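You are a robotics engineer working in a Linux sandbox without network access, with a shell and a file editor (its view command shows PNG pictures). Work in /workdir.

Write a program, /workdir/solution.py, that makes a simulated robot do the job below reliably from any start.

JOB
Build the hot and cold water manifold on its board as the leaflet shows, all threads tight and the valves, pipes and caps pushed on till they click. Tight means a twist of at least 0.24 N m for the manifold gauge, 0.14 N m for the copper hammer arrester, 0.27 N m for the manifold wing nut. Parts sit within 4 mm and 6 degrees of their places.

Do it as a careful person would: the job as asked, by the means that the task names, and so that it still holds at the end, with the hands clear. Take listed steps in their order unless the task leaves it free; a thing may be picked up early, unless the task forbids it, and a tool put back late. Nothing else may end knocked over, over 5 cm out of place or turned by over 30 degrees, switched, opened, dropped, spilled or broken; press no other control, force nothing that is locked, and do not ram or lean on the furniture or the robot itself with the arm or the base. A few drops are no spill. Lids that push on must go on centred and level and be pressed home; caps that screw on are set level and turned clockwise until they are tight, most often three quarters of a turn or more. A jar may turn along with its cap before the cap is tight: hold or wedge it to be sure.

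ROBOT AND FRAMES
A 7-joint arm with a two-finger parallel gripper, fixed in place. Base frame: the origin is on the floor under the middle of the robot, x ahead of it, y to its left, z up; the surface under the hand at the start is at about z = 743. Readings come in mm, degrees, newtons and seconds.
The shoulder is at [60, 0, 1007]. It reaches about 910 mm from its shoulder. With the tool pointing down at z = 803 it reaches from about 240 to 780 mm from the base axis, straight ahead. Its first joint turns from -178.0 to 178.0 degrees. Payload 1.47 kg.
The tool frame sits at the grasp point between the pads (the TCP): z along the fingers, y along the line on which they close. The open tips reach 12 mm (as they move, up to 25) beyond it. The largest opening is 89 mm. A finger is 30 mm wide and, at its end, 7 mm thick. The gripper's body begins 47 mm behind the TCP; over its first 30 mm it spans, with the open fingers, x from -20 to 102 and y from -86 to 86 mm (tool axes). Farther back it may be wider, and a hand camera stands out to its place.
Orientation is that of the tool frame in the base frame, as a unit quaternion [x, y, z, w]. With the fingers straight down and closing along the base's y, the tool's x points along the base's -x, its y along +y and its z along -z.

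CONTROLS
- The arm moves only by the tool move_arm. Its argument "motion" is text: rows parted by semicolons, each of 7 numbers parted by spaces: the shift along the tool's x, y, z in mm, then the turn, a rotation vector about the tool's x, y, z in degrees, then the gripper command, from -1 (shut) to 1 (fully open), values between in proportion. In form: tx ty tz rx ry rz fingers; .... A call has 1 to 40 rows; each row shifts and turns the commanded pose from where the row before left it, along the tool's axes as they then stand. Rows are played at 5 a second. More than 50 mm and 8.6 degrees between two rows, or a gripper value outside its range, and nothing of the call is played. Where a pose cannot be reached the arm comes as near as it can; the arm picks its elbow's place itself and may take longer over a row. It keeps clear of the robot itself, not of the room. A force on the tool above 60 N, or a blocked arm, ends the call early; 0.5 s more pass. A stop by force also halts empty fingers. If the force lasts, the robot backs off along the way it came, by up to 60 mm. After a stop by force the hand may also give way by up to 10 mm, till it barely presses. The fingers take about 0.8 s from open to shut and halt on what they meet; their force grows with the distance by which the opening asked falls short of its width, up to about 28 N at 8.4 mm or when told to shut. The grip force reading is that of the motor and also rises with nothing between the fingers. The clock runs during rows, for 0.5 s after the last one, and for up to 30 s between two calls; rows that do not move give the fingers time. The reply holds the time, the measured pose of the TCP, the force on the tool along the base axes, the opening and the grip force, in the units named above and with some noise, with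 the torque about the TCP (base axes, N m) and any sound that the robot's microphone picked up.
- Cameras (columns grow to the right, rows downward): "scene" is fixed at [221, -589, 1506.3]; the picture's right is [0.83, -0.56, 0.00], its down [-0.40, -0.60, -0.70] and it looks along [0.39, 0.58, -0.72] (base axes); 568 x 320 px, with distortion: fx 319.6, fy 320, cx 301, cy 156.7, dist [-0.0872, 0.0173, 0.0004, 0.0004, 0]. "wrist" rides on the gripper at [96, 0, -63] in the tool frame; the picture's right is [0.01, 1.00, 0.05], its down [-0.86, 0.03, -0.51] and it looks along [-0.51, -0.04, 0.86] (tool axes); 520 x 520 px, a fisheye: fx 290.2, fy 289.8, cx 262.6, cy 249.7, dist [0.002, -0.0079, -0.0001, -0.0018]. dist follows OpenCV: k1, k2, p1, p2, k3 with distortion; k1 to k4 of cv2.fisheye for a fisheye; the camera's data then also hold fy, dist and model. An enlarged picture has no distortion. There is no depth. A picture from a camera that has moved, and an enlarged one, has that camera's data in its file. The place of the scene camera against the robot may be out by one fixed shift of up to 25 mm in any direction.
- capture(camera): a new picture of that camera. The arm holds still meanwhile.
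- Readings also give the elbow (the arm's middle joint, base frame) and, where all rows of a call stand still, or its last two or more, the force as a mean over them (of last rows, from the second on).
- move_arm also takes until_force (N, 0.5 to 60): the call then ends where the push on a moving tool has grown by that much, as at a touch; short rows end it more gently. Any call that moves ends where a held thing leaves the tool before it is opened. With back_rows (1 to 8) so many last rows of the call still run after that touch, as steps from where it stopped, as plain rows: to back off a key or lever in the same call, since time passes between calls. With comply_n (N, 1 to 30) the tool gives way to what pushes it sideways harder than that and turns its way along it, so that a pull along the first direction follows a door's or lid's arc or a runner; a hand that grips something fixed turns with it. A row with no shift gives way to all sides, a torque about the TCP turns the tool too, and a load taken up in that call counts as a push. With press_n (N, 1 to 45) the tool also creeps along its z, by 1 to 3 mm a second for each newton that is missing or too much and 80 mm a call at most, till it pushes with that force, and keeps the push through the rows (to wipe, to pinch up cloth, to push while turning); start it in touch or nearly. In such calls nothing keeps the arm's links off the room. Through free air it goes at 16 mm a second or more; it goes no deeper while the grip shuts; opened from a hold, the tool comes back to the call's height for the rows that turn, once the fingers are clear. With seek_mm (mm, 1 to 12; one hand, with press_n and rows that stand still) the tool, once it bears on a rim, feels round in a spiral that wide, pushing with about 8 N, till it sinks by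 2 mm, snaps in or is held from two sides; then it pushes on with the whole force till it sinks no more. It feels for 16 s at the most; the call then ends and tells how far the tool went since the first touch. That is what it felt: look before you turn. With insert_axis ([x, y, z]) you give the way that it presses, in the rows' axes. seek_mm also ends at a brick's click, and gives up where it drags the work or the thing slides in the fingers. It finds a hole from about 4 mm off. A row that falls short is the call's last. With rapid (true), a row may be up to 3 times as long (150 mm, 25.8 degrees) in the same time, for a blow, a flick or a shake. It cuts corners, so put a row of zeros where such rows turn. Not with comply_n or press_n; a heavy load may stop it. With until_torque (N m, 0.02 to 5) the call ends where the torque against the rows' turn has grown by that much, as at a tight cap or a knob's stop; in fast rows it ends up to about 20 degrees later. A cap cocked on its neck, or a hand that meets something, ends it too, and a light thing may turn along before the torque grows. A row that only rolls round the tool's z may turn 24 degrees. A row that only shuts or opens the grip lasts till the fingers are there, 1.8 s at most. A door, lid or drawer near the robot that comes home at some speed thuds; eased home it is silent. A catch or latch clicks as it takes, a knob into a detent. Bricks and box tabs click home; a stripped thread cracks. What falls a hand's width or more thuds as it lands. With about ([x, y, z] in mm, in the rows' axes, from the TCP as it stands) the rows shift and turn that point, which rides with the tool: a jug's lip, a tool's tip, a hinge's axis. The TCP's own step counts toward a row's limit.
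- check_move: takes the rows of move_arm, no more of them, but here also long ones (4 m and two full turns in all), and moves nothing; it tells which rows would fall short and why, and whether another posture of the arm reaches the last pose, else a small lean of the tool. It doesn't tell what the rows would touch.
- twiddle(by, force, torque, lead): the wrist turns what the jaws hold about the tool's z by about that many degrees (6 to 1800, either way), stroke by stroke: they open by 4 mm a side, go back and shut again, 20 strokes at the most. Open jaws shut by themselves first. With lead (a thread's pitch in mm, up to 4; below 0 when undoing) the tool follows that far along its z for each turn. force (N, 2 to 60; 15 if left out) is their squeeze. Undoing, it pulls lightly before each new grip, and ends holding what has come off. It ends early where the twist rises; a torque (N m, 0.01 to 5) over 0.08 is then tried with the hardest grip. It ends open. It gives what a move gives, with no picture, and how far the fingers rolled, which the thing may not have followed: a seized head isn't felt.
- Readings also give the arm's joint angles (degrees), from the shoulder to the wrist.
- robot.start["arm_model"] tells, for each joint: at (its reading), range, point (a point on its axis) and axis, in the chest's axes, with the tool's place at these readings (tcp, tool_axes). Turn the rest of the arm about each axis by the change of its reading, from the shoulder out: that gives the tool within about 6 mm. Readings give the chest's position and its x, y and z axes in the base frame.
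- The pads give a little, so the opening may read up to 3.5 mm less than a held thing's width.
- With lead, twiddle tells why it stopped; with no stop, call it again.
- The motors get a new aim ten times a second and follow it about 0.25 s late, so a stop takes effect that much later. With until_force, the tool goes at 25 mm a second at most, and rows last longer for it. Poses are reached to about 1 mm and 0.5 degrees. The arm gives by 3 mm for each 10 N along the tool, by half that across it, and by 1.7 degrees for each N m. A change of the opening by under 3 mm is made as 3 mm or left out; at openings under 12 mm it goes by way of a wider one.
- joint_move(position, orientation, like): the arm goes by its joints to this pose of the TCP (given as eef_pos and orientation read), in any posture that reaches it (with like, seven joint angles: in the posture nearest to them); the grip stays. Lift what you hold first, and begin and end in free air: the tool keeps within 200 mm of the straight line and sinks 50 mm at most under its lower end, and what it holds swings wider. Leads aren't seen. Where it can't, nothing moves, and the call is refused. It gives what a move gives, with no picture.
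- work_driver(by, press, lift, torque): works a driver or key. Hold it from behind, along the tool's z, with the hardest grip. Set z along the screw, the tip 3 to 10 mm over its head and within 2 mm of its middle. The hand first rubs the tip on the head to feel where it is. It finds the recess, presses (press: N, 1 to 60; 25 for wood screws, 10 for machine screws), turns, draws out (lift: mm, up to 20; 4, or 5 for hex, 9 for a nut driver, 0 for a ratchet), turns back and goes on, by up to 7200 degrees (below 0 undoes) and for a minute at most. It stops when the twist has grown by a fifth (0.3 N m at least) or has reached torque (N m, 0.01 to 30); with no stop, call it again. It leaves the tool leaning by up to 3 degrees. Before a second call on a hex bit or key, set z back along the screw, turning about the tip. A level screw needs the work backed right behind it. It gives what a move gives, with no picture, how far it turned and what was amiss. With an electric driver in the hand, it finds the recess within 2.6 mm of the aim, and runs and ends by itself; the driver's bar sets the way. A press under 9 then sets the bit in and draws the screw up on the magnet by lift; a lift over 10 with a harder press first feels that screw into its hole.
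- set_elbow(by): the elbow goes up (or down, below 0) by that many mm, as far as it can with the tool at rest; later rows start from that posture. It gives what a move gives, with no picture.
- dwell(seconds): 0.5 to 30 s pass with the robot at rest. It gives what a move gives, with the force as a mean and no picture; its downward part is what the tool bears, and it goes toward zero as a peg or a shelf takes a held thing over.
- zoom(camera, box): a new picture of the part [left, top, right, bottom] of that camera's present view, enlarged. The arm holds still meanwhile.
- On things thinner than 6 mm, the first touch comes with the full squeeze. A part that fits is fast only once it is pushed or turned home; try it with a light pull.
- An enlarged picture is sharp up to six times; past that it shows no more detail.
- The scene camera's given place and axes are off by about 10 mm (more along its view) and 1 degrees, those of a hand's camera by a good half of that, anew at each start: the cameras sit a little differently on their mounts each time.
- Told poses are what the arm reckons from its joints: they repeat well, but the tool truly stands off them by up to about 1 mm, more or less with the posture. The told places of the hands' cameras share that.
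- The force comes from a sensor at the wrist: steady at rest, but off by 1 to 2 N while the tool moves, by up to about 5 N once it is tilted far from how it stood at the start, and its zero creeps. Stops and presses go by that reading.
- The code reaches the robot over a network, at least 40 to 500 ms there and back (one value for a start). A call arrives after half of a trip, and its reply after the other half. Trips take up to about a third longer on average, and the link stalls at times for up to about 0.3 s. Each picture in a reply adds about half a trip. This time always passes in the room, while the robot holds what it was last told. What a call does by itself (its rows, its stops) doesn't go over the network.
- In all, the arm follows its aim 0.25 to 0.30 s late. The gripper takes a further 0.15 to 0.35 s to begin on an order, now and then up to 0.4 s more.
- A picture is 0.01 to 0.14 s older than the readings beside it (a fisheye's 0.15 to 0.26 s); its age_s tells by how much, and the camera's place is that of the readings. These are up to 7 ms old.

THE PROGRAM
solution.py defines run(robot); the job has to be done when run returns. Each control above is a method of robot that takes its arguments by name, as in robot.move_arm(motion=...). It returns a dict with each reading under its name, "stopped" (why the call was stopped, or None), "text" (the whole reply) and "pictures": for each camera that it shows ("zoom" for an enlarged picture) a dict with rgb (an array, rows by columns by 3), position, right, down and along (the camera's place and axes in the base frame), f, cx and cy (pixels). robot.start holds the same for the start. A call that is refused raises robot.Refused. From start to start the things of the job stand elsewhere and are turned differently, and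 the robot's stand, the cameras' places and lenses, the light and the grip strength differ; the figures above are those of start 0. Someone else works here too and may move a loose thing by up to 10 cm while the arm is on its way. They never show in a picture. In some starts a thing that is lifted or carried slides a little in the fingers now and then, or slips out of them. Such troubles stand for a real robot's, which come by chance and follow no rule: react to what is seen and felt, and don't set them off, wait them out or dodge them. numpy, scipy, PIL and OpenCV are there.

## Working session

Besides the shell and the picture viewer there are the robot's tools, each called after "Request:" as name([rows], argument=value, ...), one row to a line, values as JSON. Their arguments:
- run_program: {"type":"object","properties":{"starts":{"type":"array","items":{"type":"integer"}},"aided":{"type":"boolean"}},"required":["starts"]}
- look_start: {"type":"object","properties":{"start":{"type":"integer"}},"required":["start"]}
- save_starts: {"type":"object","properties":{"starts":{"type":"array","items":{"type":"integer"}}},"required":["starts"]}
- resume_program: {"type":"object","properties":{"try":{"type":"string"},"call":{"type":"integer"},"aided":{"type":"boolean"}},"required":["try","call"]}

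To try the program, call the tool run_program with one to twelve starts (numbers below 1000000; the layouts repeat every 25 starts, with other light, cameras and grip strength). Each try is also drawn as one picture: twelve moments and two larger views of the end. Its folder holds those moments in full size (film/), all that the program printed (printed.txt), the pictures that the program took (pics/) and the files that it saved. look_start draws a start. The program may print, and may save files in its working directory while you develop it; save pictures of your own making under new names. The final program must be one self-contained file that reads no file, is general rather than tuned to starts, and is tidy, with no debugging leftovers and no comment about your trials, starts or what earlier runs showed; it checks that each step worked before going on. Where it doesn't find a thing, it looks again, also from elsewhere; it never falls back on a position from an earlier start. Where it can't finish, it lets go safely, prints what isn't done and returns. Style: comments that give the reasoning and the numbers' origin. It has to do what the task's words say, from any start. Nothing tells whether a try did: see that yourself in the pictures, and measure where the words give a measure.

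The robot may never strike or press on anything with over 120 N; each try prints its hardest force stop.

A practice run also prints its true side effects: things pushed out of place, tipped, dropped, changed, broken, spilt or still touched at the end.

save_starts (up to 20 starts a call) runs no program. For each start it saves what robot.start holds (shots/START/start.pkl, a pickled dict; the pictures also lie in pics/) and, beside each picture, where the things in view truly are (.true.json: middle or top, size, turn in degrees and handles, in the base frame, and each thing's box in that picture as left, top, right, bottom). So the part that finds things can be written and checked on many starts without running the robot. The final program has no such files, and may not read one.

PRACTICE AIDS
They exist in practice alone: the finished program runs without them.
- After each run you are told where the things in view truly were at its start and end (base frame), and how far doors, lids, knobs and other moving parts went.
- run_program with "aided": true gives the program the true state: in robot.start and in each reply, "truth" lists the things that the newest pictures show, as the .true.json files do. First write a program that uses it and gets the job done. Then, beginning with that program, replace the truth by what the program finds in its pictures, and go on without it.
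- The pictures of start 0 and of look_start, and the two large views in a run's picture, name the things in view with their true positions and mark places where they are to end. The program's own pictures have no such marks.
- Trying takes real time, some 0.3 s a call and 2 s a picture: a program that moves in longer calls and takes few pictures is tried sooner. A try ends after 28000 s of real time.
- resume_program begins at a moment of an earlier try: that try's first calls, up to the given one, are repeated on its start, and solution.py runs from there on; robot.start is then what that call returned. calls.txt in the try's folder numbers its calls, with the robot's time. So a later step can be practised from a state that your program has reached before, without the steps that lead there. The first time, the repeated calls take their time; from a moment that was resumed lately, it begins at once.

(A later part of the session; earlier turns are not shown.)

```bash
cd /workdir && cat src/f_job.py
```

```text
# -------------------------------------------------------------------------------- the job

class Job:
    """Fits the parts one by one, and checks each."""

    ROOM = 8.0  # How much wider than a part the fingers come down around it.

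    def __init__(self, hand):
        self.hand, self.bench = hand, Bench(hand)
        self.scale = self.bench.scale
        # Where the fingertips are to go, and where they were to go in tries that failed.
        self.planned, self.failed = [], []
        self.first_hold = 0.0  # The opening at which the held part was gripped.

    def do(self, step):
        """Does one step, with new tries after a mishap; the last one is raised."""
        self.bench.released = None
        for tries_left in reversed(range(14)):
            try:
                part = self.follow_up(step)
                if not part:
                    self.pick(step)
                    part = self.insert(step)
                if step.joint == "screw":
                    self.screw(step, part)
                elif step.joint == "push" and not self.clicked():
                    self.push_with_fingertips(step)
                self.check(step)
                return
            except Mishap as mishap:
                self.planned, self.failed = [], self.failed + self.planned
                self.let_go()
                if not tries_left:
                    raise
                print(f"{step.name}: {mishap}; trying again.")

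    def follow_up(self, step):
        """Sees what became of a part that has left the hand. Gives it if it is on its way into
        its seat; if not, it is searched for, to be picked up anew."""
        bench, part = self.bench, self.bench.released
        if part:
            near = np.linalg.norm((part.middle - self.seat(step).p)[:2]) < 20
            bench.released = self.look_at_seat(step) if near else None
            if not bench.released:
                bench.lose(part.middle)
        return bench.released

    def seat(self, step):
        """Where the part belongs: upright, and plumb under the mouth that it has to enter."""
        base = self.bench.fitted[step.base].frame
        mouth = base(self.scale * (step.seat + step.travel * UP))
        return Frame(mouth - self.scale * step.travel * UP, turn(z=base.yaw + step.yaw))

    def seat_poses(self, step, grip):
        """The hand's poses that put a part, held at the frame grip, into its seat."""
        period = self.bench.kinds[step.kind].period
        seat, poses = self.seat(step), []
        for yaw in range(0, 360, period if period and step.joint != "screw" else 15):
            pose = pose_of(seat.moved(0, UP * yaw) @ grip.inverse())
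            if in_reach(shifted(pose, 55 * UP)):
                poses.append(pose)
        return poses

    def seat_cost(self, step, pose, width, things):
        # A screw is set on with the wrist wound back, ready for its first stroke.
        wound = pose[3] - easy_yaw(pose) - 60 * (step.joint == "screw")
        return (self.bench.crowding(pose, width + self.ROOM, things)
                + abs(wound) * (5 if step.joint == "screw" else 0.02))

    def effort(self, grasp):
        """Low for a narrow, deep and easy grasp that is unlike those which failed."""
        pose, width, off = grasp
        alike = sum(np.exp(-np.linalg.norm(fingertips(pose, width) - tip, axis=1) / 8).sum()
                    for tip in self.failed)
        return (0.6 * width + 6 * off + 0.7 * np.linalg.norm(pose[4:]) + 100 * alike
                + ((pose[3] - easy_yaw(pose)) / 80) ** 4)

    def hindrance(self, step, part, grasp, things):
        """Low if the hand has room for the grasp, here and where the part goes next."""
        pose, width, _ = grasp
        held = Part(part.kind, frame_of(pose).inverse() @ part.frame)
        cost = self.bench.crowding(pose, width + self.ROOM, things)
        if not part.standing:
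            return cost + held.best_rest(width)[0]
        ends = self.seat_poses(step, held.frame)
        if len(ends) == 1:
            cost += self.seat_cost(step, ends[0], width, things)
        return cost if ends else np.inf

    def choose(self, step, parts, near=None):
        """The best of the parts to take, with the pose (near a given one) and the width for it."""
        least, best = np.inf, None
        for part in parts:
            things = self.bench.obstacles(part)
            for grasp in sorted(part.grasps(), key=self.effort):
                cost = self.effort(grasp)
                if cost < least and (near is None or abs(grasp.pose - near).max() < 16):
                    cost += self.hindrance(step, part, grasp, things)
                    if cost < least:
                        least, best = cost, (part, grasp.pose, grasp.width)
        if not best:
            if near is None:
                self.bench.doubt(parts)
            raise Mishap(f"the {step.kind} cannot be gripped as it lies")
        self.planned = list(fingertips(*best[1:]))
        return best

    def find(self, name):
        """The loose parts of a kind; fallen ones go first, as they may lie in the way of the
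        work. If none is known, the bench is searched again, from elsewhere and ever less strictly.
        """
        bench = self.bench
        for search in range(4):
            if search == 1:
                bench.survey(bench.lying_ways, (20, 45))
            elif search == 2 and bench.lost_at is not None:
                bench.search_near(bench.lost_at, 45, 0.65 * RECOGNISED)
            elif search == 3:
                bench.survey(bench.lying_ways, (-60, -45), 0.75 * RECOGNISED)
            parts = [part for part in bench.loose if part.kind.name == name]
            if parts:
                return [part for part in parts if not part.standing] or parts
        raise Mishap(f"no {name} was found")

    def confirm(self, part, views):
        """Measures a loose part on close views. If it has been moved, it is searched for."""
        blockers, before, fits = self.bench.blockers(part.middle, part), part.middle, []
        shifts = [0, *lathe((4, 0), sides=6), *lathe((8, 0), sides=12), 7 * UP, -7 * UP]
        for merit, frame in part.rivals:
            score = part.refit([frame.moved(shift) for shift in shifts], views, blockers)
            fits.append((merit * score, part.frame))
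        part.frame = max(fits, key=lambda entry: entry[0])[1]
        scores = [likeness(part.shape, part.frame, view, blockers, share=0.4) for view in views]
        scores = [score for score in scores if score is not None] or [0]
        if min(scores) < RECOGNISED or len(views) > 1 and np.mean(scores) < CONFIRMED:
            self.bench.loose.remove(part)
            if max(scores) < CERTAIN:  # Or else something has only hidden it.
                self.bench.doubt([part])
            if part.rivals[0][0] > CONFIRMED or max(scores) > CERTAIN:
                self.bench.lost_at = before
            self.bench.search_near(before)
            raise Mishap("the part is not where it was")

    def pick(self, step):
        """Looks at a part from above and from close by, grips it and lifts it."""
        hand, bench = self.hand, self.bench
        part, pose, width = self.choose(step, self.find(step.kind))
        hand.width = width + self.ROOM + 6
        bench.stand_over(part.middle, np.r_[pose[:3] + 60 * UP, pose[3], 0, 0])
        views = [hand.close_up(around(part.points, 12))]
        self.confirm(part, views)
        misses = [np.linalg.norm(tip - part.middle) < part.shape.radius + 20 for tip in self.failed]
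        if sum(misses) >= 6:  # Three tries, with two fingers each.
            self.drag_clear(part)
            raise Mishap("the part had to be moved clear first")
        _, pose, width = self.choose(step, [part])
        hand.width = width + self.ROOM + 6
        over = UP * (part.points[:, 2].max() + 38 - pose[2])  # The fingertips just over its top.
        bench.travel(shifted(pose, over))
        self.lower(reachable(shifted(pose, over)))
        hand.go(hand.aim)
        views.append(hand.close_up(around(part.points, 10)))
        self.confirm(part, views)
        _, pose, width = self.choose(step, [part], pose)
        hand.width = width + self.ROOM
        hand.go(reachable(np.r_[pose[:2], hand.aim[2] - 3, pose[3:]]), still=2)
        if hand.feel(pose, 5, step=5):  # A finger has landed on something; it may be deep enough.
            pose = shifted(hand.aim, 0.7 * UP)
            if not part.holds(frame_of(pose) @ Frame(UP * fingertip(width)), width):
                raise Mishap("the fingers met something on their way down")
            hand.go(pose, still=1)
        hand.grip(0)
        bench.loose.remove(part)
        if hand.opening < 4 or part.standing and abs(hand.opening - width) > 3.5:
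            bench.released = part
            raise Mishap("the fingers did not close on the part")
        grip = frame_of(pose).inverse() @ part.frame
        off = (hand.frame.inverse() @ part.frame).p - grip.p
        bench.held = Part(part.kind, grip.moved(off * [1, 0, 1]))  # The fingers centre it along y.
        self.planned, self.failed, self.first_hold = [], [], hand.opening
        hand.go(reachable(shifted(pose, 40 * UP)), step=8, still=0)
        if not part.standing:
            raise Mishap("the part has to be stood up first")

    def touch(self, top):
        """Sets the shut fingertips on a part's top, and gives the pose at which they rest."""
        hand, bench, things = self.hand, self.bench, self.bench.obstacles()
        poses = [reachable(np.r_[top + 60 * UP, easy_yaw(top) + yaw, 0, 0])
                 for yaw in sorted(range(-90, 91, 15), key=abs)]
        poses = [shifted(pose, top - fingertips(pose, 0)[0]) for pose in poses]
        things = things[things[:, 2] > top[2] + 1]
        pose = min(poses, key=lambda pose: bench.crowding(pose, 0, things))
        bench.travel(shifted(pose, 25 * UP))
        hand.grip(0)
        self.lower(shifted(pose, 22 * UP))
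        if not hand.feel(shifted(pose, -6 * UP), 4, step=2):
            raise Mishap("the fingertips did not meet the part")
        return np.r_[pose[:2], hand.pose[2], pose[3:]]

    def drag_clear(self, part):
        """Rolls or drags a part away from what it lies against."""
        bench, points = self.bench, part.points
        solids = bench.fitted["board"].solids + bench.blockers(part.middle, part)
        upper, free = points[points[:, 2] > part.middle[2]], bench.board((-200, 0, 0))
        way = max(lathe((1, 0), sides=16), key=lambda way: 2 * way @ unit(free - part.middle)
                  + min(outside(upper + 10 * way, solids).min(), 10))
        bench.loose.remove(part)
        bench.released, self.planned, self.failed = part, [], []
        pose = self.touch(np.r_[part.middle[:2], points[:, 2].max()] + 3 * way)
        self.hand.bear_down(pose, 5)
        self.hand.bear_down(shifted(pose, 22 * way), 5)

    def release(self):
        hand, bench = self.hand, self.bench
        bench.released, bench.held = Part(bench.held.kind, hand.frame @ bench.held.frame), None
        hand.grip(hand.opening + 9)
        hand.resync()

    def lower(self, pose):
        hand = self.hand
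        if np.linalg.norm((pose - hand.aim)[:3]) > 1 and hand.feel(pose, 5, step=5):
            raise Mishap("the hand met something on its way down")

    def rise(self, height=45):
        """Draws the hand back along its fingers, so that they lift nothing when they lean."""
        back = -height * frame_of(self.hand.aim).R[:, 2]
        self.hand.go(reachable(shifted(self.hand.aim, back)), step=10, still=0)

    def measure_grip(self):
        """Measures how the held part sits in the fingers, where it may have slid or swung."""
        held = self.bench.held
        views = [self.hand.close_up(self.hand.frame(around(held.points, 8))).from_hand()]
        steady = fit(held.shape, held.frame, views, (0.4, 0.3, 0.5, 0.2, 0.5, 0.5), (1, 1) + FINE)
        pinch = Frame((0, 0, 10))
        swings = np.arange(-4, 5) * min(6, 200 / held.shape.radius)
        guesses = [pinch.moved((x, 0, z), (0, angle, 0)) @ pinch.inverse() @ held.frame
                   for x in range(-9, 10, 3) for z in range(-6, 25, 3) for angle in swings]
        score, slid = best_fit(held.shape, guesses, views, (3, 0.3, 3, 0.2, 5, 0.5), tries=5)
        if score < CERTAIN:
            raise Mishap("the part does not sit in the hand as it should")
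        held.frame = slid if score > 1.15 * agreement(held.shape, steady, views) else steady

    def insert(self, step):
        """Carries the held part to its seat, enters it, starts its joint and lets go."""
        hand, bench = self.hand, self.bench
        base, travel = bench.fitted[step.base], step.travel * self.scale
        things = bench.obstacles()

        def best_pose(near=None):
            poses = self.seat_poses(step, bench.held.frame)
            if not poses:
                raise Mishap("the part cannot be fitted as it is held")
            return min(poses, key=lambda pose: self.seat_cost(step, pose, hand.opening, things)
                       if near is None else abs(pose[3] - near[3]))

        def look_at_base():
            mouth = self.seat(step)(travel * UP)
            view = hand.close_up(around(mouth - 15 * UP, min(base.shape.radius / 3 + 15, 65)))
            view.fingers += Part(bench.held.kind, view.tool @ bench.held.frame).solids
            return view

        pose = best_pose()
        views = []
        if step.base != "board":  # The board is fixed, and known from the calibration.
            bench.stand_over(self.seat(step).p, pose)
            views.append(look_at_base())
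        bench.travel(shifted(pose, UP * (travel + 35)))
        hand.heard = ""
        for _ in range(4):
            hand.go(shifted(pose, UP * (travel + 35)), step=10)
            self.measure_grip()
            if hand.opening < self.first_hold - 1:
                raise Mishap("the part has nearly slid out of the fingers")
            if views:
                views[1:] = [look_at_base()]
                tilt = 0.1 if "trunk" in step.base else 1.0
                base.frame = fit(base.shape, base.frame, views, (1, 1, 0.5, tilt, tilt, 0.3),
                                 (1.2, 1) + FINE, bench.blockers(self.seat(step).p, base))
            pose = best_pose(pose)
            if self.enter(step, pose):
                break
        else:
            self.rise(30)
            raise Mishap("the part does not go into its seat")
        seated, pose[:3] = pose[2], hand.pose[:3]
        try:
            if step.joint == "screw":
                self.start_thread(step, pose)
            elif step.joint == "push":
                self.push(pose, 28, seated - 3)  # Beyond these the part slides in the fingers.
        finally:
            self.release()
        if step.joint != "screw":
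            self.rise()
        return bench.released

    def enter(self, step, pose):
        """Lowers the held part toward the seated pose; tells whether it went in.

        A nut has less play than the arm has errors. A part that lands on the rim is therefore
        rubbed round in growing circles, so lightly that it does not tilt in the fingers.
        """
        hand, travel, radius = self.hand, step.travel * self.scale, 0.0
        hand.go(shifted(pose, UP * (travel + 8)), step=8, still=2)
        hand.go(shifted(pose, UP * (travel + 3)), still=2)
        if hand.feel(shifted(pose, UP * (travel - 4)), 3.5, step=1):
            rim = np.r_[pose[:2], hand.pose[2], pose[3:]]
            while hand.pose[2] - pose[2] > travel - 3.5:
                if hand.pose[2] < rim[2] - 0.7:
                    rim[:3], radius = hand.pose[:3], 0.0
                radius += 0.35
                if radius > 2.5 or rim[2] - pose[2] > travel + 3:
                    return False
                hand.bear_down(rim, 3.5, radius)
            pose = np.r_[hand.pose[:2], pose[2:]]
            hand.bear_down(np.r_[hand.pose[:3], pose[3:]], 0)
        hand.feel(shifted(pose, -3 * UP), 4, step=2)
        return hand.pose[2] - pose[2] < step.slack * self.scale

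    def clicked(self):
        return "snap" in self.hand.heard or "click" in self.hand.heard

    def push(self, pose, most, lowest=0.0):
        """Pushes down ever harder until a click, that force or that height, and then eases."""
        hand, pose, rest = self.hand, pose.copy(), min(self.hand.force[2], 0)
        for force in range(8, int(1.4 * most), 3):
            if self.clicked() or hand.force[2] - rest > most or pose[2] < lowest:
                break
            hand.bear_down(pose, force)
            pose[2] = hand.pose[2]
        hand.bear_down(pose, 0)

    def push_with_fingertips(self, step):
        """Presses on the part's top with the shut hand, harder than a grip can."""
        top = self.seat(step)(UP * self.bench.kinds[step.kind].shape.height)
        self.push(self.touch(top), 46)  # Such fits take 42 N at most.
        self.rise()
        if not self.clicked():
            print(f"{step.name}: pushed with full force, but no click was heard.")

    def start_thread(self, step, pose):
        """A third of a turn under a light push, about the part's axis however it is held."""
        hand, axis = self.hand, Frame(self.seat(step).p)
        held_at = axis.inverse() @ frame_of(pose)
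        poses = [pose_of(axis.moved(-3 * UP, -angle * UP) @ held_at) for angle in range(0, 121, 6)]
        hand.play([row for p in poses for row in hand.rows_to(p, 10, 8)], until_torque=0.15)
        hand.resync()

    def screw(self, step, part):
        """Runs the part down its thread in strokes of the wrist, then tightens it."""
        hand, kind, seat = self.hand, part.kind, self.seat(step)
        winged, wings = kind.period > 0, part.frame.yaw
        wide = 2 * np.linalg.norm(kind.shape.corners[:, :2], axis=1).max() + 10
        seated, width, _ = Part(kind, seat).pinch(seat @ Frame(UP * kind.tips, DOWN))
        seated = seated[:3]
        first, last = easy_yaw(seated) + 160, easy_yaw(seated) - (20 if winged else 90)
        left = np.clip(part.frame.p[2] - seat.p[2], 0, step.slack)  # The pitch is 1.35.
        hand.grip(wide)
        if np.linalg.norm(hand.aim[:2] - seated[:2]) > 20:
            self.bench.travel(np.r_[seated + UP * 30, hand.aim[3], 0, 0])
            self.lower(np.r_[seated + UP * (left + 2), hand.aim[3], 0, 0])
        for _ in range(20):
            # The wings have to lie between the pads again, so a nut is taken half a turn back.
            yaw = first + 5 - (first + 5 - wings) % 180 if winged else first
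            hand.go(np.r_[seated + UP * (left + 2), hand.aim[3], 0, 0], still=0)
            hand.roll(yaw - hand.aim[3])
            hand.go(np.r_[seated + UP * left, yaw, 0, 0], still=1)
            hand.grip(0)
            if abs(hand.opening - width) > 3.5:
                raise Mishap("the fingers did not close on the part")
            # Slow near the end, so that the stop comes before the twist is too much.
            met = hand.roll(last - yaw, 16 if left > 2 else 5, until_torque=0.1)
            left = max(left - 1.35 * self.scale * (yaw - hand.pose[3]) / 360, 0)
            tight = met and self.tighten(step, 3 if winged else 1)
            wings = hand.pose[3]
            hand.grip(wide)
            if met:
                hand.resync()
            if tight:
                self.rise()
                return
        raise Mishap("the thread does not get tight")

    def tighten(self, step, angle):
        """Turns on in small steps until the part holds clearly more than the twist asked for."""
        hand = self.hand
        for _ in range(60):
            if hand.aim[3] < easy_yaw(hand.aim) - 165:
                break
            hand.roll(-angle, 1.6, still=1)
            if hand.twist > step.torque + 0.13:
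                hand.wait()
                if hand.twist > step.torque + 0.07:
                    return True
        return False

    def look_at_seat(self, step):
        """The part that is seen to have entered the step's seat, or None."""
        hand, bench, seat = self.hand, self.bench, self.seat(step)
        kind = bench.kinds[step.kind]
        points = Part(kind, seat).points
        pose = np.r_[seat.p[:2], points[:, 2].max() + 50, hand.aim[3], 0, 0]
        if np.linalg.norm((pose - hand.aim)[:2]) > 40:
            pose[3] = easy_yaw(pose)
        bench.travel(pose)
        views = [hand.close_up(around(points, 10))]
        bench.stand_over(seat.p, pose)
        views.append(hand.close_up(around(points, 10)))
        spins = range(0, kind.period, 12) if kind.period and step.joint == "screw" else [0]
        guesses = [seat.moved(UP * up, UP * spin) for up in np.arange(0, step.travel, 3)
                   for spin in spins]
        score, frame = best_fit(kind.shape, guesses, views, (1.5, 1.5, 3, 1, 1, 5),
                                bench.blockers(seat.p))
        part, off = Part(kind, frame), frame.p - seat.p
        part.find_handle(views, bench.blockers(seat.p))
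        if score > CONFIRMED and np.linalg.norm(off[:2]) < 2.5 and off[2] < step.slack:
            return part
        return None

    def check(self, step):
        """Sees that the part is well within the 4 mm and 6 degrees allowed; squares it if not."""
        hand, seat = self.hand, self.seat(step)
        for _ in range(3):
            part = self.look_at_seat(step)
            if not part or np.linalg.norm(part.frame.p - seat.p) > 3 or part.frame.tilt > 4:
                raise Mishap("the part is not home in its seat")
            askew = wrap(part.frame.yaw - seat.yaw, part.kind.period or 1)
            if step.joint == "screw" or abs(askew) < 3:
                self.bench.fitted[step.name] = part
                return
            _, pose, width = self.choose(step, [part])
            hand.width = width + self.ROOM
            self.bench.travel(pose)
            self.lower(pose)
            hand.grip(0)
            hand.roll(-askew, 2, still=2, until_torque=0.4)
            hand.grip(width + self.ROOM)
            self.rise()
        raise Mishap("the part stays askew")

    def let_go(self):
        """Frees the hand after a mishap; a part that it still holds is set down on the bench."""
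        hand, bench = self.hand, self.bench
        for _ in range(3):
            with suppress(Mishap):
                hand.wait()
                hand.resync()
                if bench.held and hand.opening > 4:
                    self.set_down()
                break
        with suppress(Mishap):
            if bench.held:
                self.release()
            elif hand.width == 0:
                hand.grip(hand.opening + 9)
            self.rise()

    def set_down(self):
        hand, bench = self.hand, self.bench
        bench.travel(shifted(bench.free_place(), 40 * UP))
        with suppress(Mishap):
            self.measure_grip()
        pose = bench.free_place()
        bench.travel(shifted(pose, 25 * UP))
        if not hand.feel(shifted(pose, 6 * UP), 4, step=5):
            hand.feel(shifted(pose, -40 * UP), 3, step=1.5)


def run(robot):
    steps = leaflet()
    try:
        job = Job(Hand(robot))
        while steps:
            job.do(steps[0])
            steps.pop(0)
        job.rise(80)
    except (Mishap, robot.Refused) as mishap:
        print(f"Stopped: {mishap}.")
    print(f"Not done: {', '.join(step.name for step in steps)}." if steps else "The job is done.")
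```

```bash
cd /workdir && cat src/e_bench.py
```

```text
# ------------------------------------------------------------------------------ the bench

# off: how far the fingers stay from their usual place on the part, to clear something beside it.
Grasp = namedtuple("Grasp", "pose width off", defaults=[0])


class Part:
    """A thing of some kind, where it was last seen."""

    def __init__(self, kind, frame):
        self.kind, self.shape, self.frame = kind, kind.shape, frame
        self.rivals = []  # The ways in which it may lie, with their merit, as a search saw them.

    @property
    def middle(self):
        return self.frame(self.shape.middle)

    @property
    def points(self):
        return self.frame(np.vstack([self.shape.skin, self.shape.corners]))

    @property
    def solids(self):
        turned = [(planes[:, :3] @ self.frame.R.T, planes[:, 3]) for planes in self.shape.solids]
        return [np.c_[normals, offsets - normals @ self.frame.p] for normals, offsets in turned]

    @property
    def standing(self):
        return self.frame.tilt < 10

    def refit(self, guesses, views, blockers):
        """Takes the frame that fits the views best, and tells how well. A part that seems to
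        stand is held to stand straight, unless a tilt fits clearly better."""
        score, self.frame = best_fit(self.shape, guesses, views, (3, 3, 3, 6, 6, 8), blockers)
        if self.frame.tilt < 25:
            plumb = Frame(self.middle, turn(z=self.frame.yaw)) @ Frame(-self.shape.middle)
            straight, plumb = best_fit(self.shape, [plumb], views, (3, 3, 3, 0, 0, 8), blockers)
            if straight > 0.85 * score:
                self.frame = plumb
        self.find_handle(views, blockers)
        return agreement(self.shape, self.frame, views, blockers)

    def find_handle(self, views, blockers):
        """Turns a valve about its axis to where its handle shows; its body hardly tells."""
        handle, blockers = self.shape.handle, blockers + self.solids[:-1]
        if handle:
            best = max((self.frame @ Frame(R=turn(z=spin)) for spin in range(0, 360, 6)),
                       key=lambda f: sum(likeness(handle, f, v, blockers, 1) or 0 for v in views))
            spin, = adjust(handle, views, lambda x, _: best @ Frame(R=turn(z=x[0])), [4], FINE,
                           blockers)
            self.frame = best @ Frame(R=turn(z=spin))

    def overlaps(self, other):
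        apart, names = np.linalg.norm(self.middle - other.middle), (self.kind.name, other.kind.name)
        if "rack" in names or apart > self.shape.radius + other.shape.radius:
            return False
        gap = min(outside(a.points, b.solids).min() for a, b in ((self, other), (other, self)))
        return gap < -3 or apart < 12 and "board" not in names

    def pinch(self, tips):
        """The grasp with the fingertips at that frame, but centred on what lies between them."""
        x, y, z = (tips.inverse() @ self.frame)(self.shape.points).T
        y = y[(abs(x) < 15) & (abs(y) < FULLY_OPEN / 2) & (z < 0) & (z > -37)]
        low, high = y.min(initial=0), y.max(initial=0)
        tcp = Frame((0, (low + high) / 2, -fingertip(high - low)))
        return Grasp(pose_of(tips @ tcp), high - low)

    def holds(self, tips, width):
        """Whether fingers that end there still get nearly that width between their pads."""
        return self.pinch(tips.moved(3 * UP)).width > 0.85 * width

    def grasps(self):
        for tips in self.standing_tips() if self.standing else self.lying_tips():
            usual, aside = self.pinch(tips), unit(tips.R[:, 0] * [1, 1, 0])
            yield usual
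            # To stay over the tray's edge takes 6, over the board's 14.
            for off, way in ((6, UP), (14, UP), (9, aside), (9, -aside)):
                if self.holds(tips.moved(off * way), usual.width):
                    yield self.pinch(tips.moved(off * way))._replace(off=off)

    def standing_tips(self):
        """Frames of the fingertips for grasps from above. To reach far, or past something tall,
        the tool leans about the line on which the fingers close, which keeps the pads flat."""
        for yaw, wish in product(self.kind.grips, (0, -18, 18)):
            for lean in [wish] if wish else sorted(range(-34, 35, 2), key=abs):
                R = self.frame.R @ turn(z=yaw) @ DOWN @ turn(y=lean)
                dip = 15 * abs(R[2, 0])  # Of the fingertips' lower corners.
                pads = self.frame(UP * (max(self.kind.tips, 2.5 + dip) + 12))
                tips = Frame(pads + 12 * R[:, 2], R)
                if in_reach(shifted(self.pinch(tips).pose, 45 * UP)):
                    yield tips
                    break

    def lying_tips(self):
        """Those for grasps across or along a fallen part, down to 2 over its floor."""
        ahead, points = bearing(self.frame.R[:, 2 if self.frame.tilt < 160 else 0]), self.points
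        floor, shares = points[:, 2].min() + 2, (0.5, 0.7, 0.9, 0.2)
        for yaw, lean, share in product(range(0, 360, 90), range(-60, 61, 12), shares):
            R = turn(z=ahead + yaw) @ DOWN @ turn(y=lean)
            pads = self.frame(UP * share * self.shape.height)
            depth = min(12, (floor + 15 * abs(R[2, 0]) - pads[2]) / R[2, 2])
            tips = Frame(pads + depth * R[:, 2], R)
            pose, width, _ = self.pinch(tips)
            if depth > 0 and 4 < width < 72 and in_reach(pose) and in_reach(shifted(pose, 45 * UP)):
                hand = [frame_of(pose)(solid) for solid in hand_solids(width)]
                if (np.vstack(hand)[:, 2].min() > floor - 0.5
                        and outside(points, map(faces, hand[:3])).min() > 4):
                    yield tips

    def best_rest(self, width):
        """For a held part: a cost, and the best frame for it on a floor at the origin.

        Best is upright, or tilted so little that it tips onto its foot. If the hand would meet
        the floor or lean by over 80 degrees for that, the part is laid ready for another grip.
        """
        tool, corners, centre = self.frame.inverse(), self.shape.corners, self.shape.skin.mean(0)
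        hand, lean = tool(np.vstack(hand_solids(width + 9))), swing(tool.R[:, 2], -UP)
        foot = ((corners[corners[:, 2] == 0] - centre) @ np.cross(unit(lean), UP)).max()
        tipping = np.degrees(np.arctan2(foot, centre[2])) * unit(lean)
        rests = [(150 * share, 0, turn(*share * tipping)) for share in np.linspace(0, 0.9, 13)]
        rests += [(400, 9, turn(*self.kind.falls[0]) @ turn(z=spin))
                  for spin in range(0, 360, 180 if self.kind.period else 15)]
        options = []
        for cost, most, R in rests + [(1000, np.inf, turn(*lean))]:
            heights, leaning = corners @ R[2], angle_between(R @ tool.R[:, 2], -UP)
            floor = min(heights.min(), (hand @ R[2]).min() - 1.5)
            gap = heights.min() - floor  # The fingers are wider than a small part is thick.
            if leaning < 80 and gap <= most:
                cost += leaning / 5 + 10 * gap + np.ptp(heights)
                options.append((cost, Frame(-floor * UP, R)))
        return min(options, key=lambda option: option[0])


def around(points, margin):
    """Points that enclose the given ones with a margin."""
    return (np.reshape(points, (-1, 1, 3)) + margin * np.r_[np.eye(3), -np.eye(3)]).reshape(-1, 3)


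class Bench:
    """Knows what stands where, and takes the hand from place to place clear of it."""

    # Points to look from, in the board's frame: they cover the bench to both sides and in front.
    LOOKOUTS = [(-125, 0), (-125, -190), (-115, -350), (55, -350), (75, -210), (40, 0),
                (55, 200), (55, 350), (-100, 350), (-110, 190)]

    def __init__(self, hand):
        self.hand = hand
        self.loose, self.fitted, self.held = [], {}, None  # The held part is in the tool frame.
        self.released = None  # The present step's part, where it has left the hand.
        self.doubted, self.lost_at = [], None  # Finds that came to nothing; the last loss.
        hand.correction, self.board, self.scale = self.find_board()
        self.table = self.board.p[2] - BOARD_THICK * self.scale
        self.kinds = kit(self.scale)
        self.fitted["board"] = Part(Kind("board", board_shape(self.scale)), self.board)
        self.fences = np.zeros((0, 3))
        self.survey(self.standing_ways)
        self.fences = self.make_fences()

    def find_board(self):
        """Looks at the board from all sides. Turns of the wrist tell where the camera sits on
        it, shifts tell the board's size, and leans tell the camera's place along the tool."""
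        hand, height = self.hand, 743 + BOARD_THICK  # The task's rough height, as a first guess.
        hand.settle(np.r_[540, 0, height + 240, 180, 0, 0])

        def stand(eye, yaw, lean=(0, 0)):
            pose = np.r_[0, 0, 0, yaw, lean]
            hand.go(reachable(shifted(pose, eye - frame_of(pose)(hand.eye))), still=0)
            hand.settle(hand.aim)
            hand.wait(3)

        for x, y in ((620, 0), (560, 150), (560, -150), (480, 0)):
            stand(np.array([x, y, height + 290]), 180, (0, -19))
            wide, close = [hand.picture()], []
            labels = find_labels(wide[0], height)
            if labels is None:
                continue
            board = Frame(labels[0], turn(z=bearing(labels[0] - labels[1]))) @ Frame(-LABELS[0])
            for eye, yaw, lean in (((0, 110, 250), 270, 0), ((0, -40, 260), 270, 25),
                                   ((40, 120, 230), 200, 0), ((40, -120, 230), 160, 0),
                                   ((0, -110, 250), 90, 0), ((0, 40, 260), 90, -25)):
                stand(board(eye), yaw, (lean, 0))
                wide.append(hand.picture())
                close += [hand.close_up(board(block(span(85), (side * 90, side * 165), [10])))
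                          for side in (-1, 1) if yaw in (90, 270) or side * eye[1] > 0]
            try:
                return calibrate(wide, close, height)
            except Mishap as mishap:
                print(f"Looking for the board again: {mishap}.")
        raise Mishap("the board was not found")

    def make_fences(self):
        """Points on the nearest places that the leaflet and other people's things may take.

        The leaflet stands behind the board and leans back by 30 degrees; to the sides, whatever
        lies beyond the outermost part of the kit is not ours.
        """
        ys = [self.board.inverse()(part.middle)[1] for part in self.loose] + [-200, 200]
        card = [(105 + 0.57 * z, y, z) for y in range(-220, 221, 20) for z in range(0, 280, 15)]
        others = [(x, y, z) for x in range(-280, 280, 20) for z in range(0, 81, 20)
                  for gap in range(50, 170, 20) for y in (min(ys) - gap, max(ys) + gap)]
        return self.board(card + others) - UP * BOARD_THICK

    @property
    def parts(self):
        return [*self.fitted.values(), *self.loose]

    def obstacles(self, *ignored):
        return np.vstack([part.points for part in self.parts if part not in ignored])

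    def blockers(self, point, *ignored):
        """The solids that may hide something at the point from the camera."""
        return [solid for part in self.parts if part not in ignored
                and np.linalg.norm((part.middle - point)[:2]) < part.shape.radius + 90
                for solid in part.solids]

    def missing(self, kind):
        return kind.count - sum(part.kind is kind for part in self.parts)

    def doubt(self, parts):
        self.doubted += parts
        self.loose = [part for part in self.loose if part not in parts]

    def survey(self, ways, shift=(0, 0), least=RECOGNISED):
        spots = self.board(np.c_[np.add(self.LOOKOUTS, shift), np.zeros(len(self.LOOKOUTS))])
        self.search(self.look_down(spots), self.board((-70, 0, 0)), (330, 530), [ways], least)

    def search_near(self, point, spin=0, least=RECOGNISED):
        """Searches a little farther around the point than a thing may have been moved."""
        spots = point + lathe((75, 0), sides=4, start=spin + 180)
        spots[:, 0] = np.clip(spots[:, 0], 370, self.board.p[0] + 90)  # From robot to leaflet.
        rounds = [self.lying_ways, self.odd_ways]
        self.search(self.look_down(spots), point, (135, 135), rounds, least)

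    def lose(self, point):
        self.lost_at = point
        self.search_near(point)

    def look_down(self, spots):
        views = []
        self.hand.width = FULLY_OPEN
        for spot in spots:
            # Leaned like this, the camera has the spot in the middle of its free view.
            self.stand_over(spot, np.r_[0, 0, self.table + 170, 180, 0, -19])
            views.append(self.hand.picture())
        return views

    def turns(self, kind, tilts):
        step = min(20, 380 / kind.shape.radius)  # The ends are then off by 3 mm at most.
        return [turn(z=self.board.yaw + yaw) @ turn(*tilt) for tilt in tilts
                for yaw in np.arange(0, 360 if sum(tilt) % 180 else max(kind.period, 1), step)]

    def standing_ways(self, kind):
        """The turns and floors of a part that stands on the bench or on a tray."""
        return self.turns(kind, [(0, 0)]), self.table + self.scale * np.r_[0, TRAY_THICK]

    def lying_ways(self, kind):
        """Those of a part on any of its faces, on the board too."""
        return (self.turns(kind, [(0, 0), *kind.falls]),
                self.table + self.scale * np.r_[0, TRAY_THICK, BOARD_THICK])

    def odd_ways(self, kind):
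        """Those of a part that lies on others or leans against them."""
        if kind.shape.radius > 55:
            tilts = [(0, 0), *kind.falls, *lathe((12, 0), sides=4)[:, :2]]
        else:
            tilts = [(tilt, 0) for tilt in (0, 25, 50, 70, 90, 110, 130, 155, 180)]
        return self.turns(kind, tilts), self.table + np.arange(0, 64, 7)

    def search(self, views, middle, half, rounds, least):
        """Forgets the parts that are gone from the views, and finds the missing ones in them."""
        for part in list(self.loose):
            near = nearest_views(views, part.middle, 4)
            if len(near) > 1 and part.kind.grips and agreement(
                    part.shape, part.frame, near, self.blockers(part.middle, part)) < RECOGNISED:
                self.loose.remove(part)
        area, found = (*span(half[0], middle[0]), *span(half[1], middle[1])), []
        for ways in rounds:
            for kind in filter(self.missing, self.kinds.values()):
                for guess in proposals(kind.shape, *ways(kind), views, area, 4 * kind.count + 16):
                    part = Part(kind, guess)
                    near = nearest_views(views, part.middle, 4)
                    if near and not any(map(part.overlaps, self.parts)):
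                        # What is seen only at a slant is more easily mistaken.
                        steep = unit(near[0].camera.p - part.middle)[2]
                        score = part.refit([guess], near, self.blockers(guess.p))
                        found.append((score * steep * self.credit(part), part))
            # A doubtful find waits for the next round, which may explain it better.
            enough = least if ways is rounds[-1] else CERTAIN
            found.sort(key=lambda entry: -entry[0])
            for score, part in found:
                if (score > enough and self.missing(part.kind)
                        and not any(map(part.overlaps, self.parts))):
                    self.loose.append(part)
                    for merit, other in found:
                        if (merit > 0.6 * score and other.kind is part.kind and other.overlaps(part)
                                and all(other.frame.R[:, 2] @ frame.R[:, 2] < 0.9
                                        for _, frame in part.rivals)):
                            part.rivals.append((merit, other.frame))

    def credit(self, part):
        """How likely a find is in itself. It is less so if it would float or be sunk, if it lies
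        far from where a part was lost, and for each time that such a find came to nothing."""
        low = part.points[:, 2].min() - self.table
        others = self.fitted["board"].solids + self.blockers(part.middle, part)
        gap = np.abs([low, low - TRAY_THICK * self.scale, outside(part.points, others).min()]).min()
        far = 0 if self.lost_at is None else np.linalg.norm((part.middle - self.lost_at)[:2])
        doubts = sum(other.kind is part.kind and other.frame.R[:, 2] @ part.frame.R[:, 2] > 0.9
                     and other.overlaps(part) for other in self.doubted)
        return (1 - 0.5 * ramp(gap, 2, 6)) * (1 - 0.35 * ramp(far, 150, 350)) * 0.7 ** doubts

    def safe_height(self, start, goal):
        """The height of the TCP at which the hand and its load pass over all on the way."""
        things = np.vstack([self.obstacles(), self.fences[self.fences[:, 2] < self.table + 85]])
        solids = hand_solids(self.hand.opening) + hand_solids(max(self.hand.width, 20))
        solids += [self.held.points + 15 * UP] if self.held else []  # A load may slide down.
        height = 0
        for pose in np.linspace(start, goal, 12):
            distance = np.linalg.norm(things[:, :2] - pose[:2], axis=1)
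            for solid in solids:
                points = solid @ frame_of(pose).R.T
                near = distance < np.linalg.norm(points[:, :2], axis=1).max() + 40
                top = things[near, 2].max(initial=self.table + 40)
                height = max(height, top + 20 - points[:, 2].min())
        return height

    def travel(self, goal):
        """Goes up and across to the goal, or to a safe height over it."""
        hand, way = self.hand, [self.hand.aim, goal]
        if abs(goal[3] - hand.aim[3]) > 30 or abs(goal[1] - hand.aim[1]) > 110:
            # Turns and long ways keep away from the leaflet, and a load goes round the work.
            back = -150 if self.held else 20
            way[1:1] = [shifted(pose, self.board.R[:, 0]
                                * min(0, back - self.board.inverse()(pose[:3])[0])) for pose in way]
        legs = [self.safe_height(a, b) for a, b in zip(way, way[1:])]
        heights = np.maximum([0] + legs, legs + [0])
        hand.go(*[reachable(shifted(pose, UP * max(0, height - pose[2])))
                  for pose, height in zip(way, heights)], still=4)
        if abs(hand.reply["joint angles"][2]) > 12:
            hand.settle(hand.aim)

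    def stand_over(self, point, pose):
        """Keeps the pose's attitude and least height, and puts the camera right over the point."""
        self.travel(shifted(pose, (point - frame_of(pose)(self.hand.eye)) * [1, 1, 0]))

    def crowding(self, pose, opening, things):
        """A cost for a hand that comes down to the pose: 0 if it clears everything by 10 mm."""
        solids, cost = [faces(solid) for solid in hand_solids(opening)], 0
        far = 150 + 3 * np.linalg.norm(pose[4:])
        for points, weight in ((things, 1.0), (self.fences, 0.2)):
            points = points[np.linalg.norm(points[:, :2] - pose[:2], axis=1) < far]
            points = points[points[:, 2] > pose[2] - 32]
            gap = min(outside(frame_of(shifted(pose, UP * up)).inverse()(points), solids)
                      .min(initial=10) for up in (0, 25))
            cost += weight * ((10 - gap) ** 2 + 300 * ramp(gap, 1.5, 0))
        return cost

    def free_place(self):
        """The pose at which the held part is best set down, in front of the board."""
        held, things, options = self.held, self.obstacles(), []
        _, rest = held.best_rest(self.hand.opening)
        for x, y in product((-160, -210), range(-180, 181, 60)):
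            spot = self.board((x, y, -BOARD_THICK * self.scale))
            room = np.linalg.norm(things[:, :2] - spot[:2], axis=1).min() - held.shape.radius
            for yaw in range(0, 360, 20):
                frame = Frame(spot, turn(z=yaw)) @ rest
                pose = pose_of(frame @ held.frame.inverse())
                if in_reach(pose) and in_reach(shifted(pose, 150 * UP)):
                    strain = abs(posture(pose)[0][4:] - (0, 80, 0)) @ (0.1, 0.3, 0.1)
                    # What is laid down is easiest to stand up if it lies across the arm.
                    along = abs(frame.R[:, 2] @ outward(spot))
                    options.append((strain + 40 * along - min(room, 70), pose))
        if not options:
            raise Mishap("there is no place to set the part down")
        options.sort(key=lambda option: option[0])
        return min(options[:40], key=lambda option: option[0] + self.crowding(
            option[1], self.hand.opening + 30, things))[1]
```

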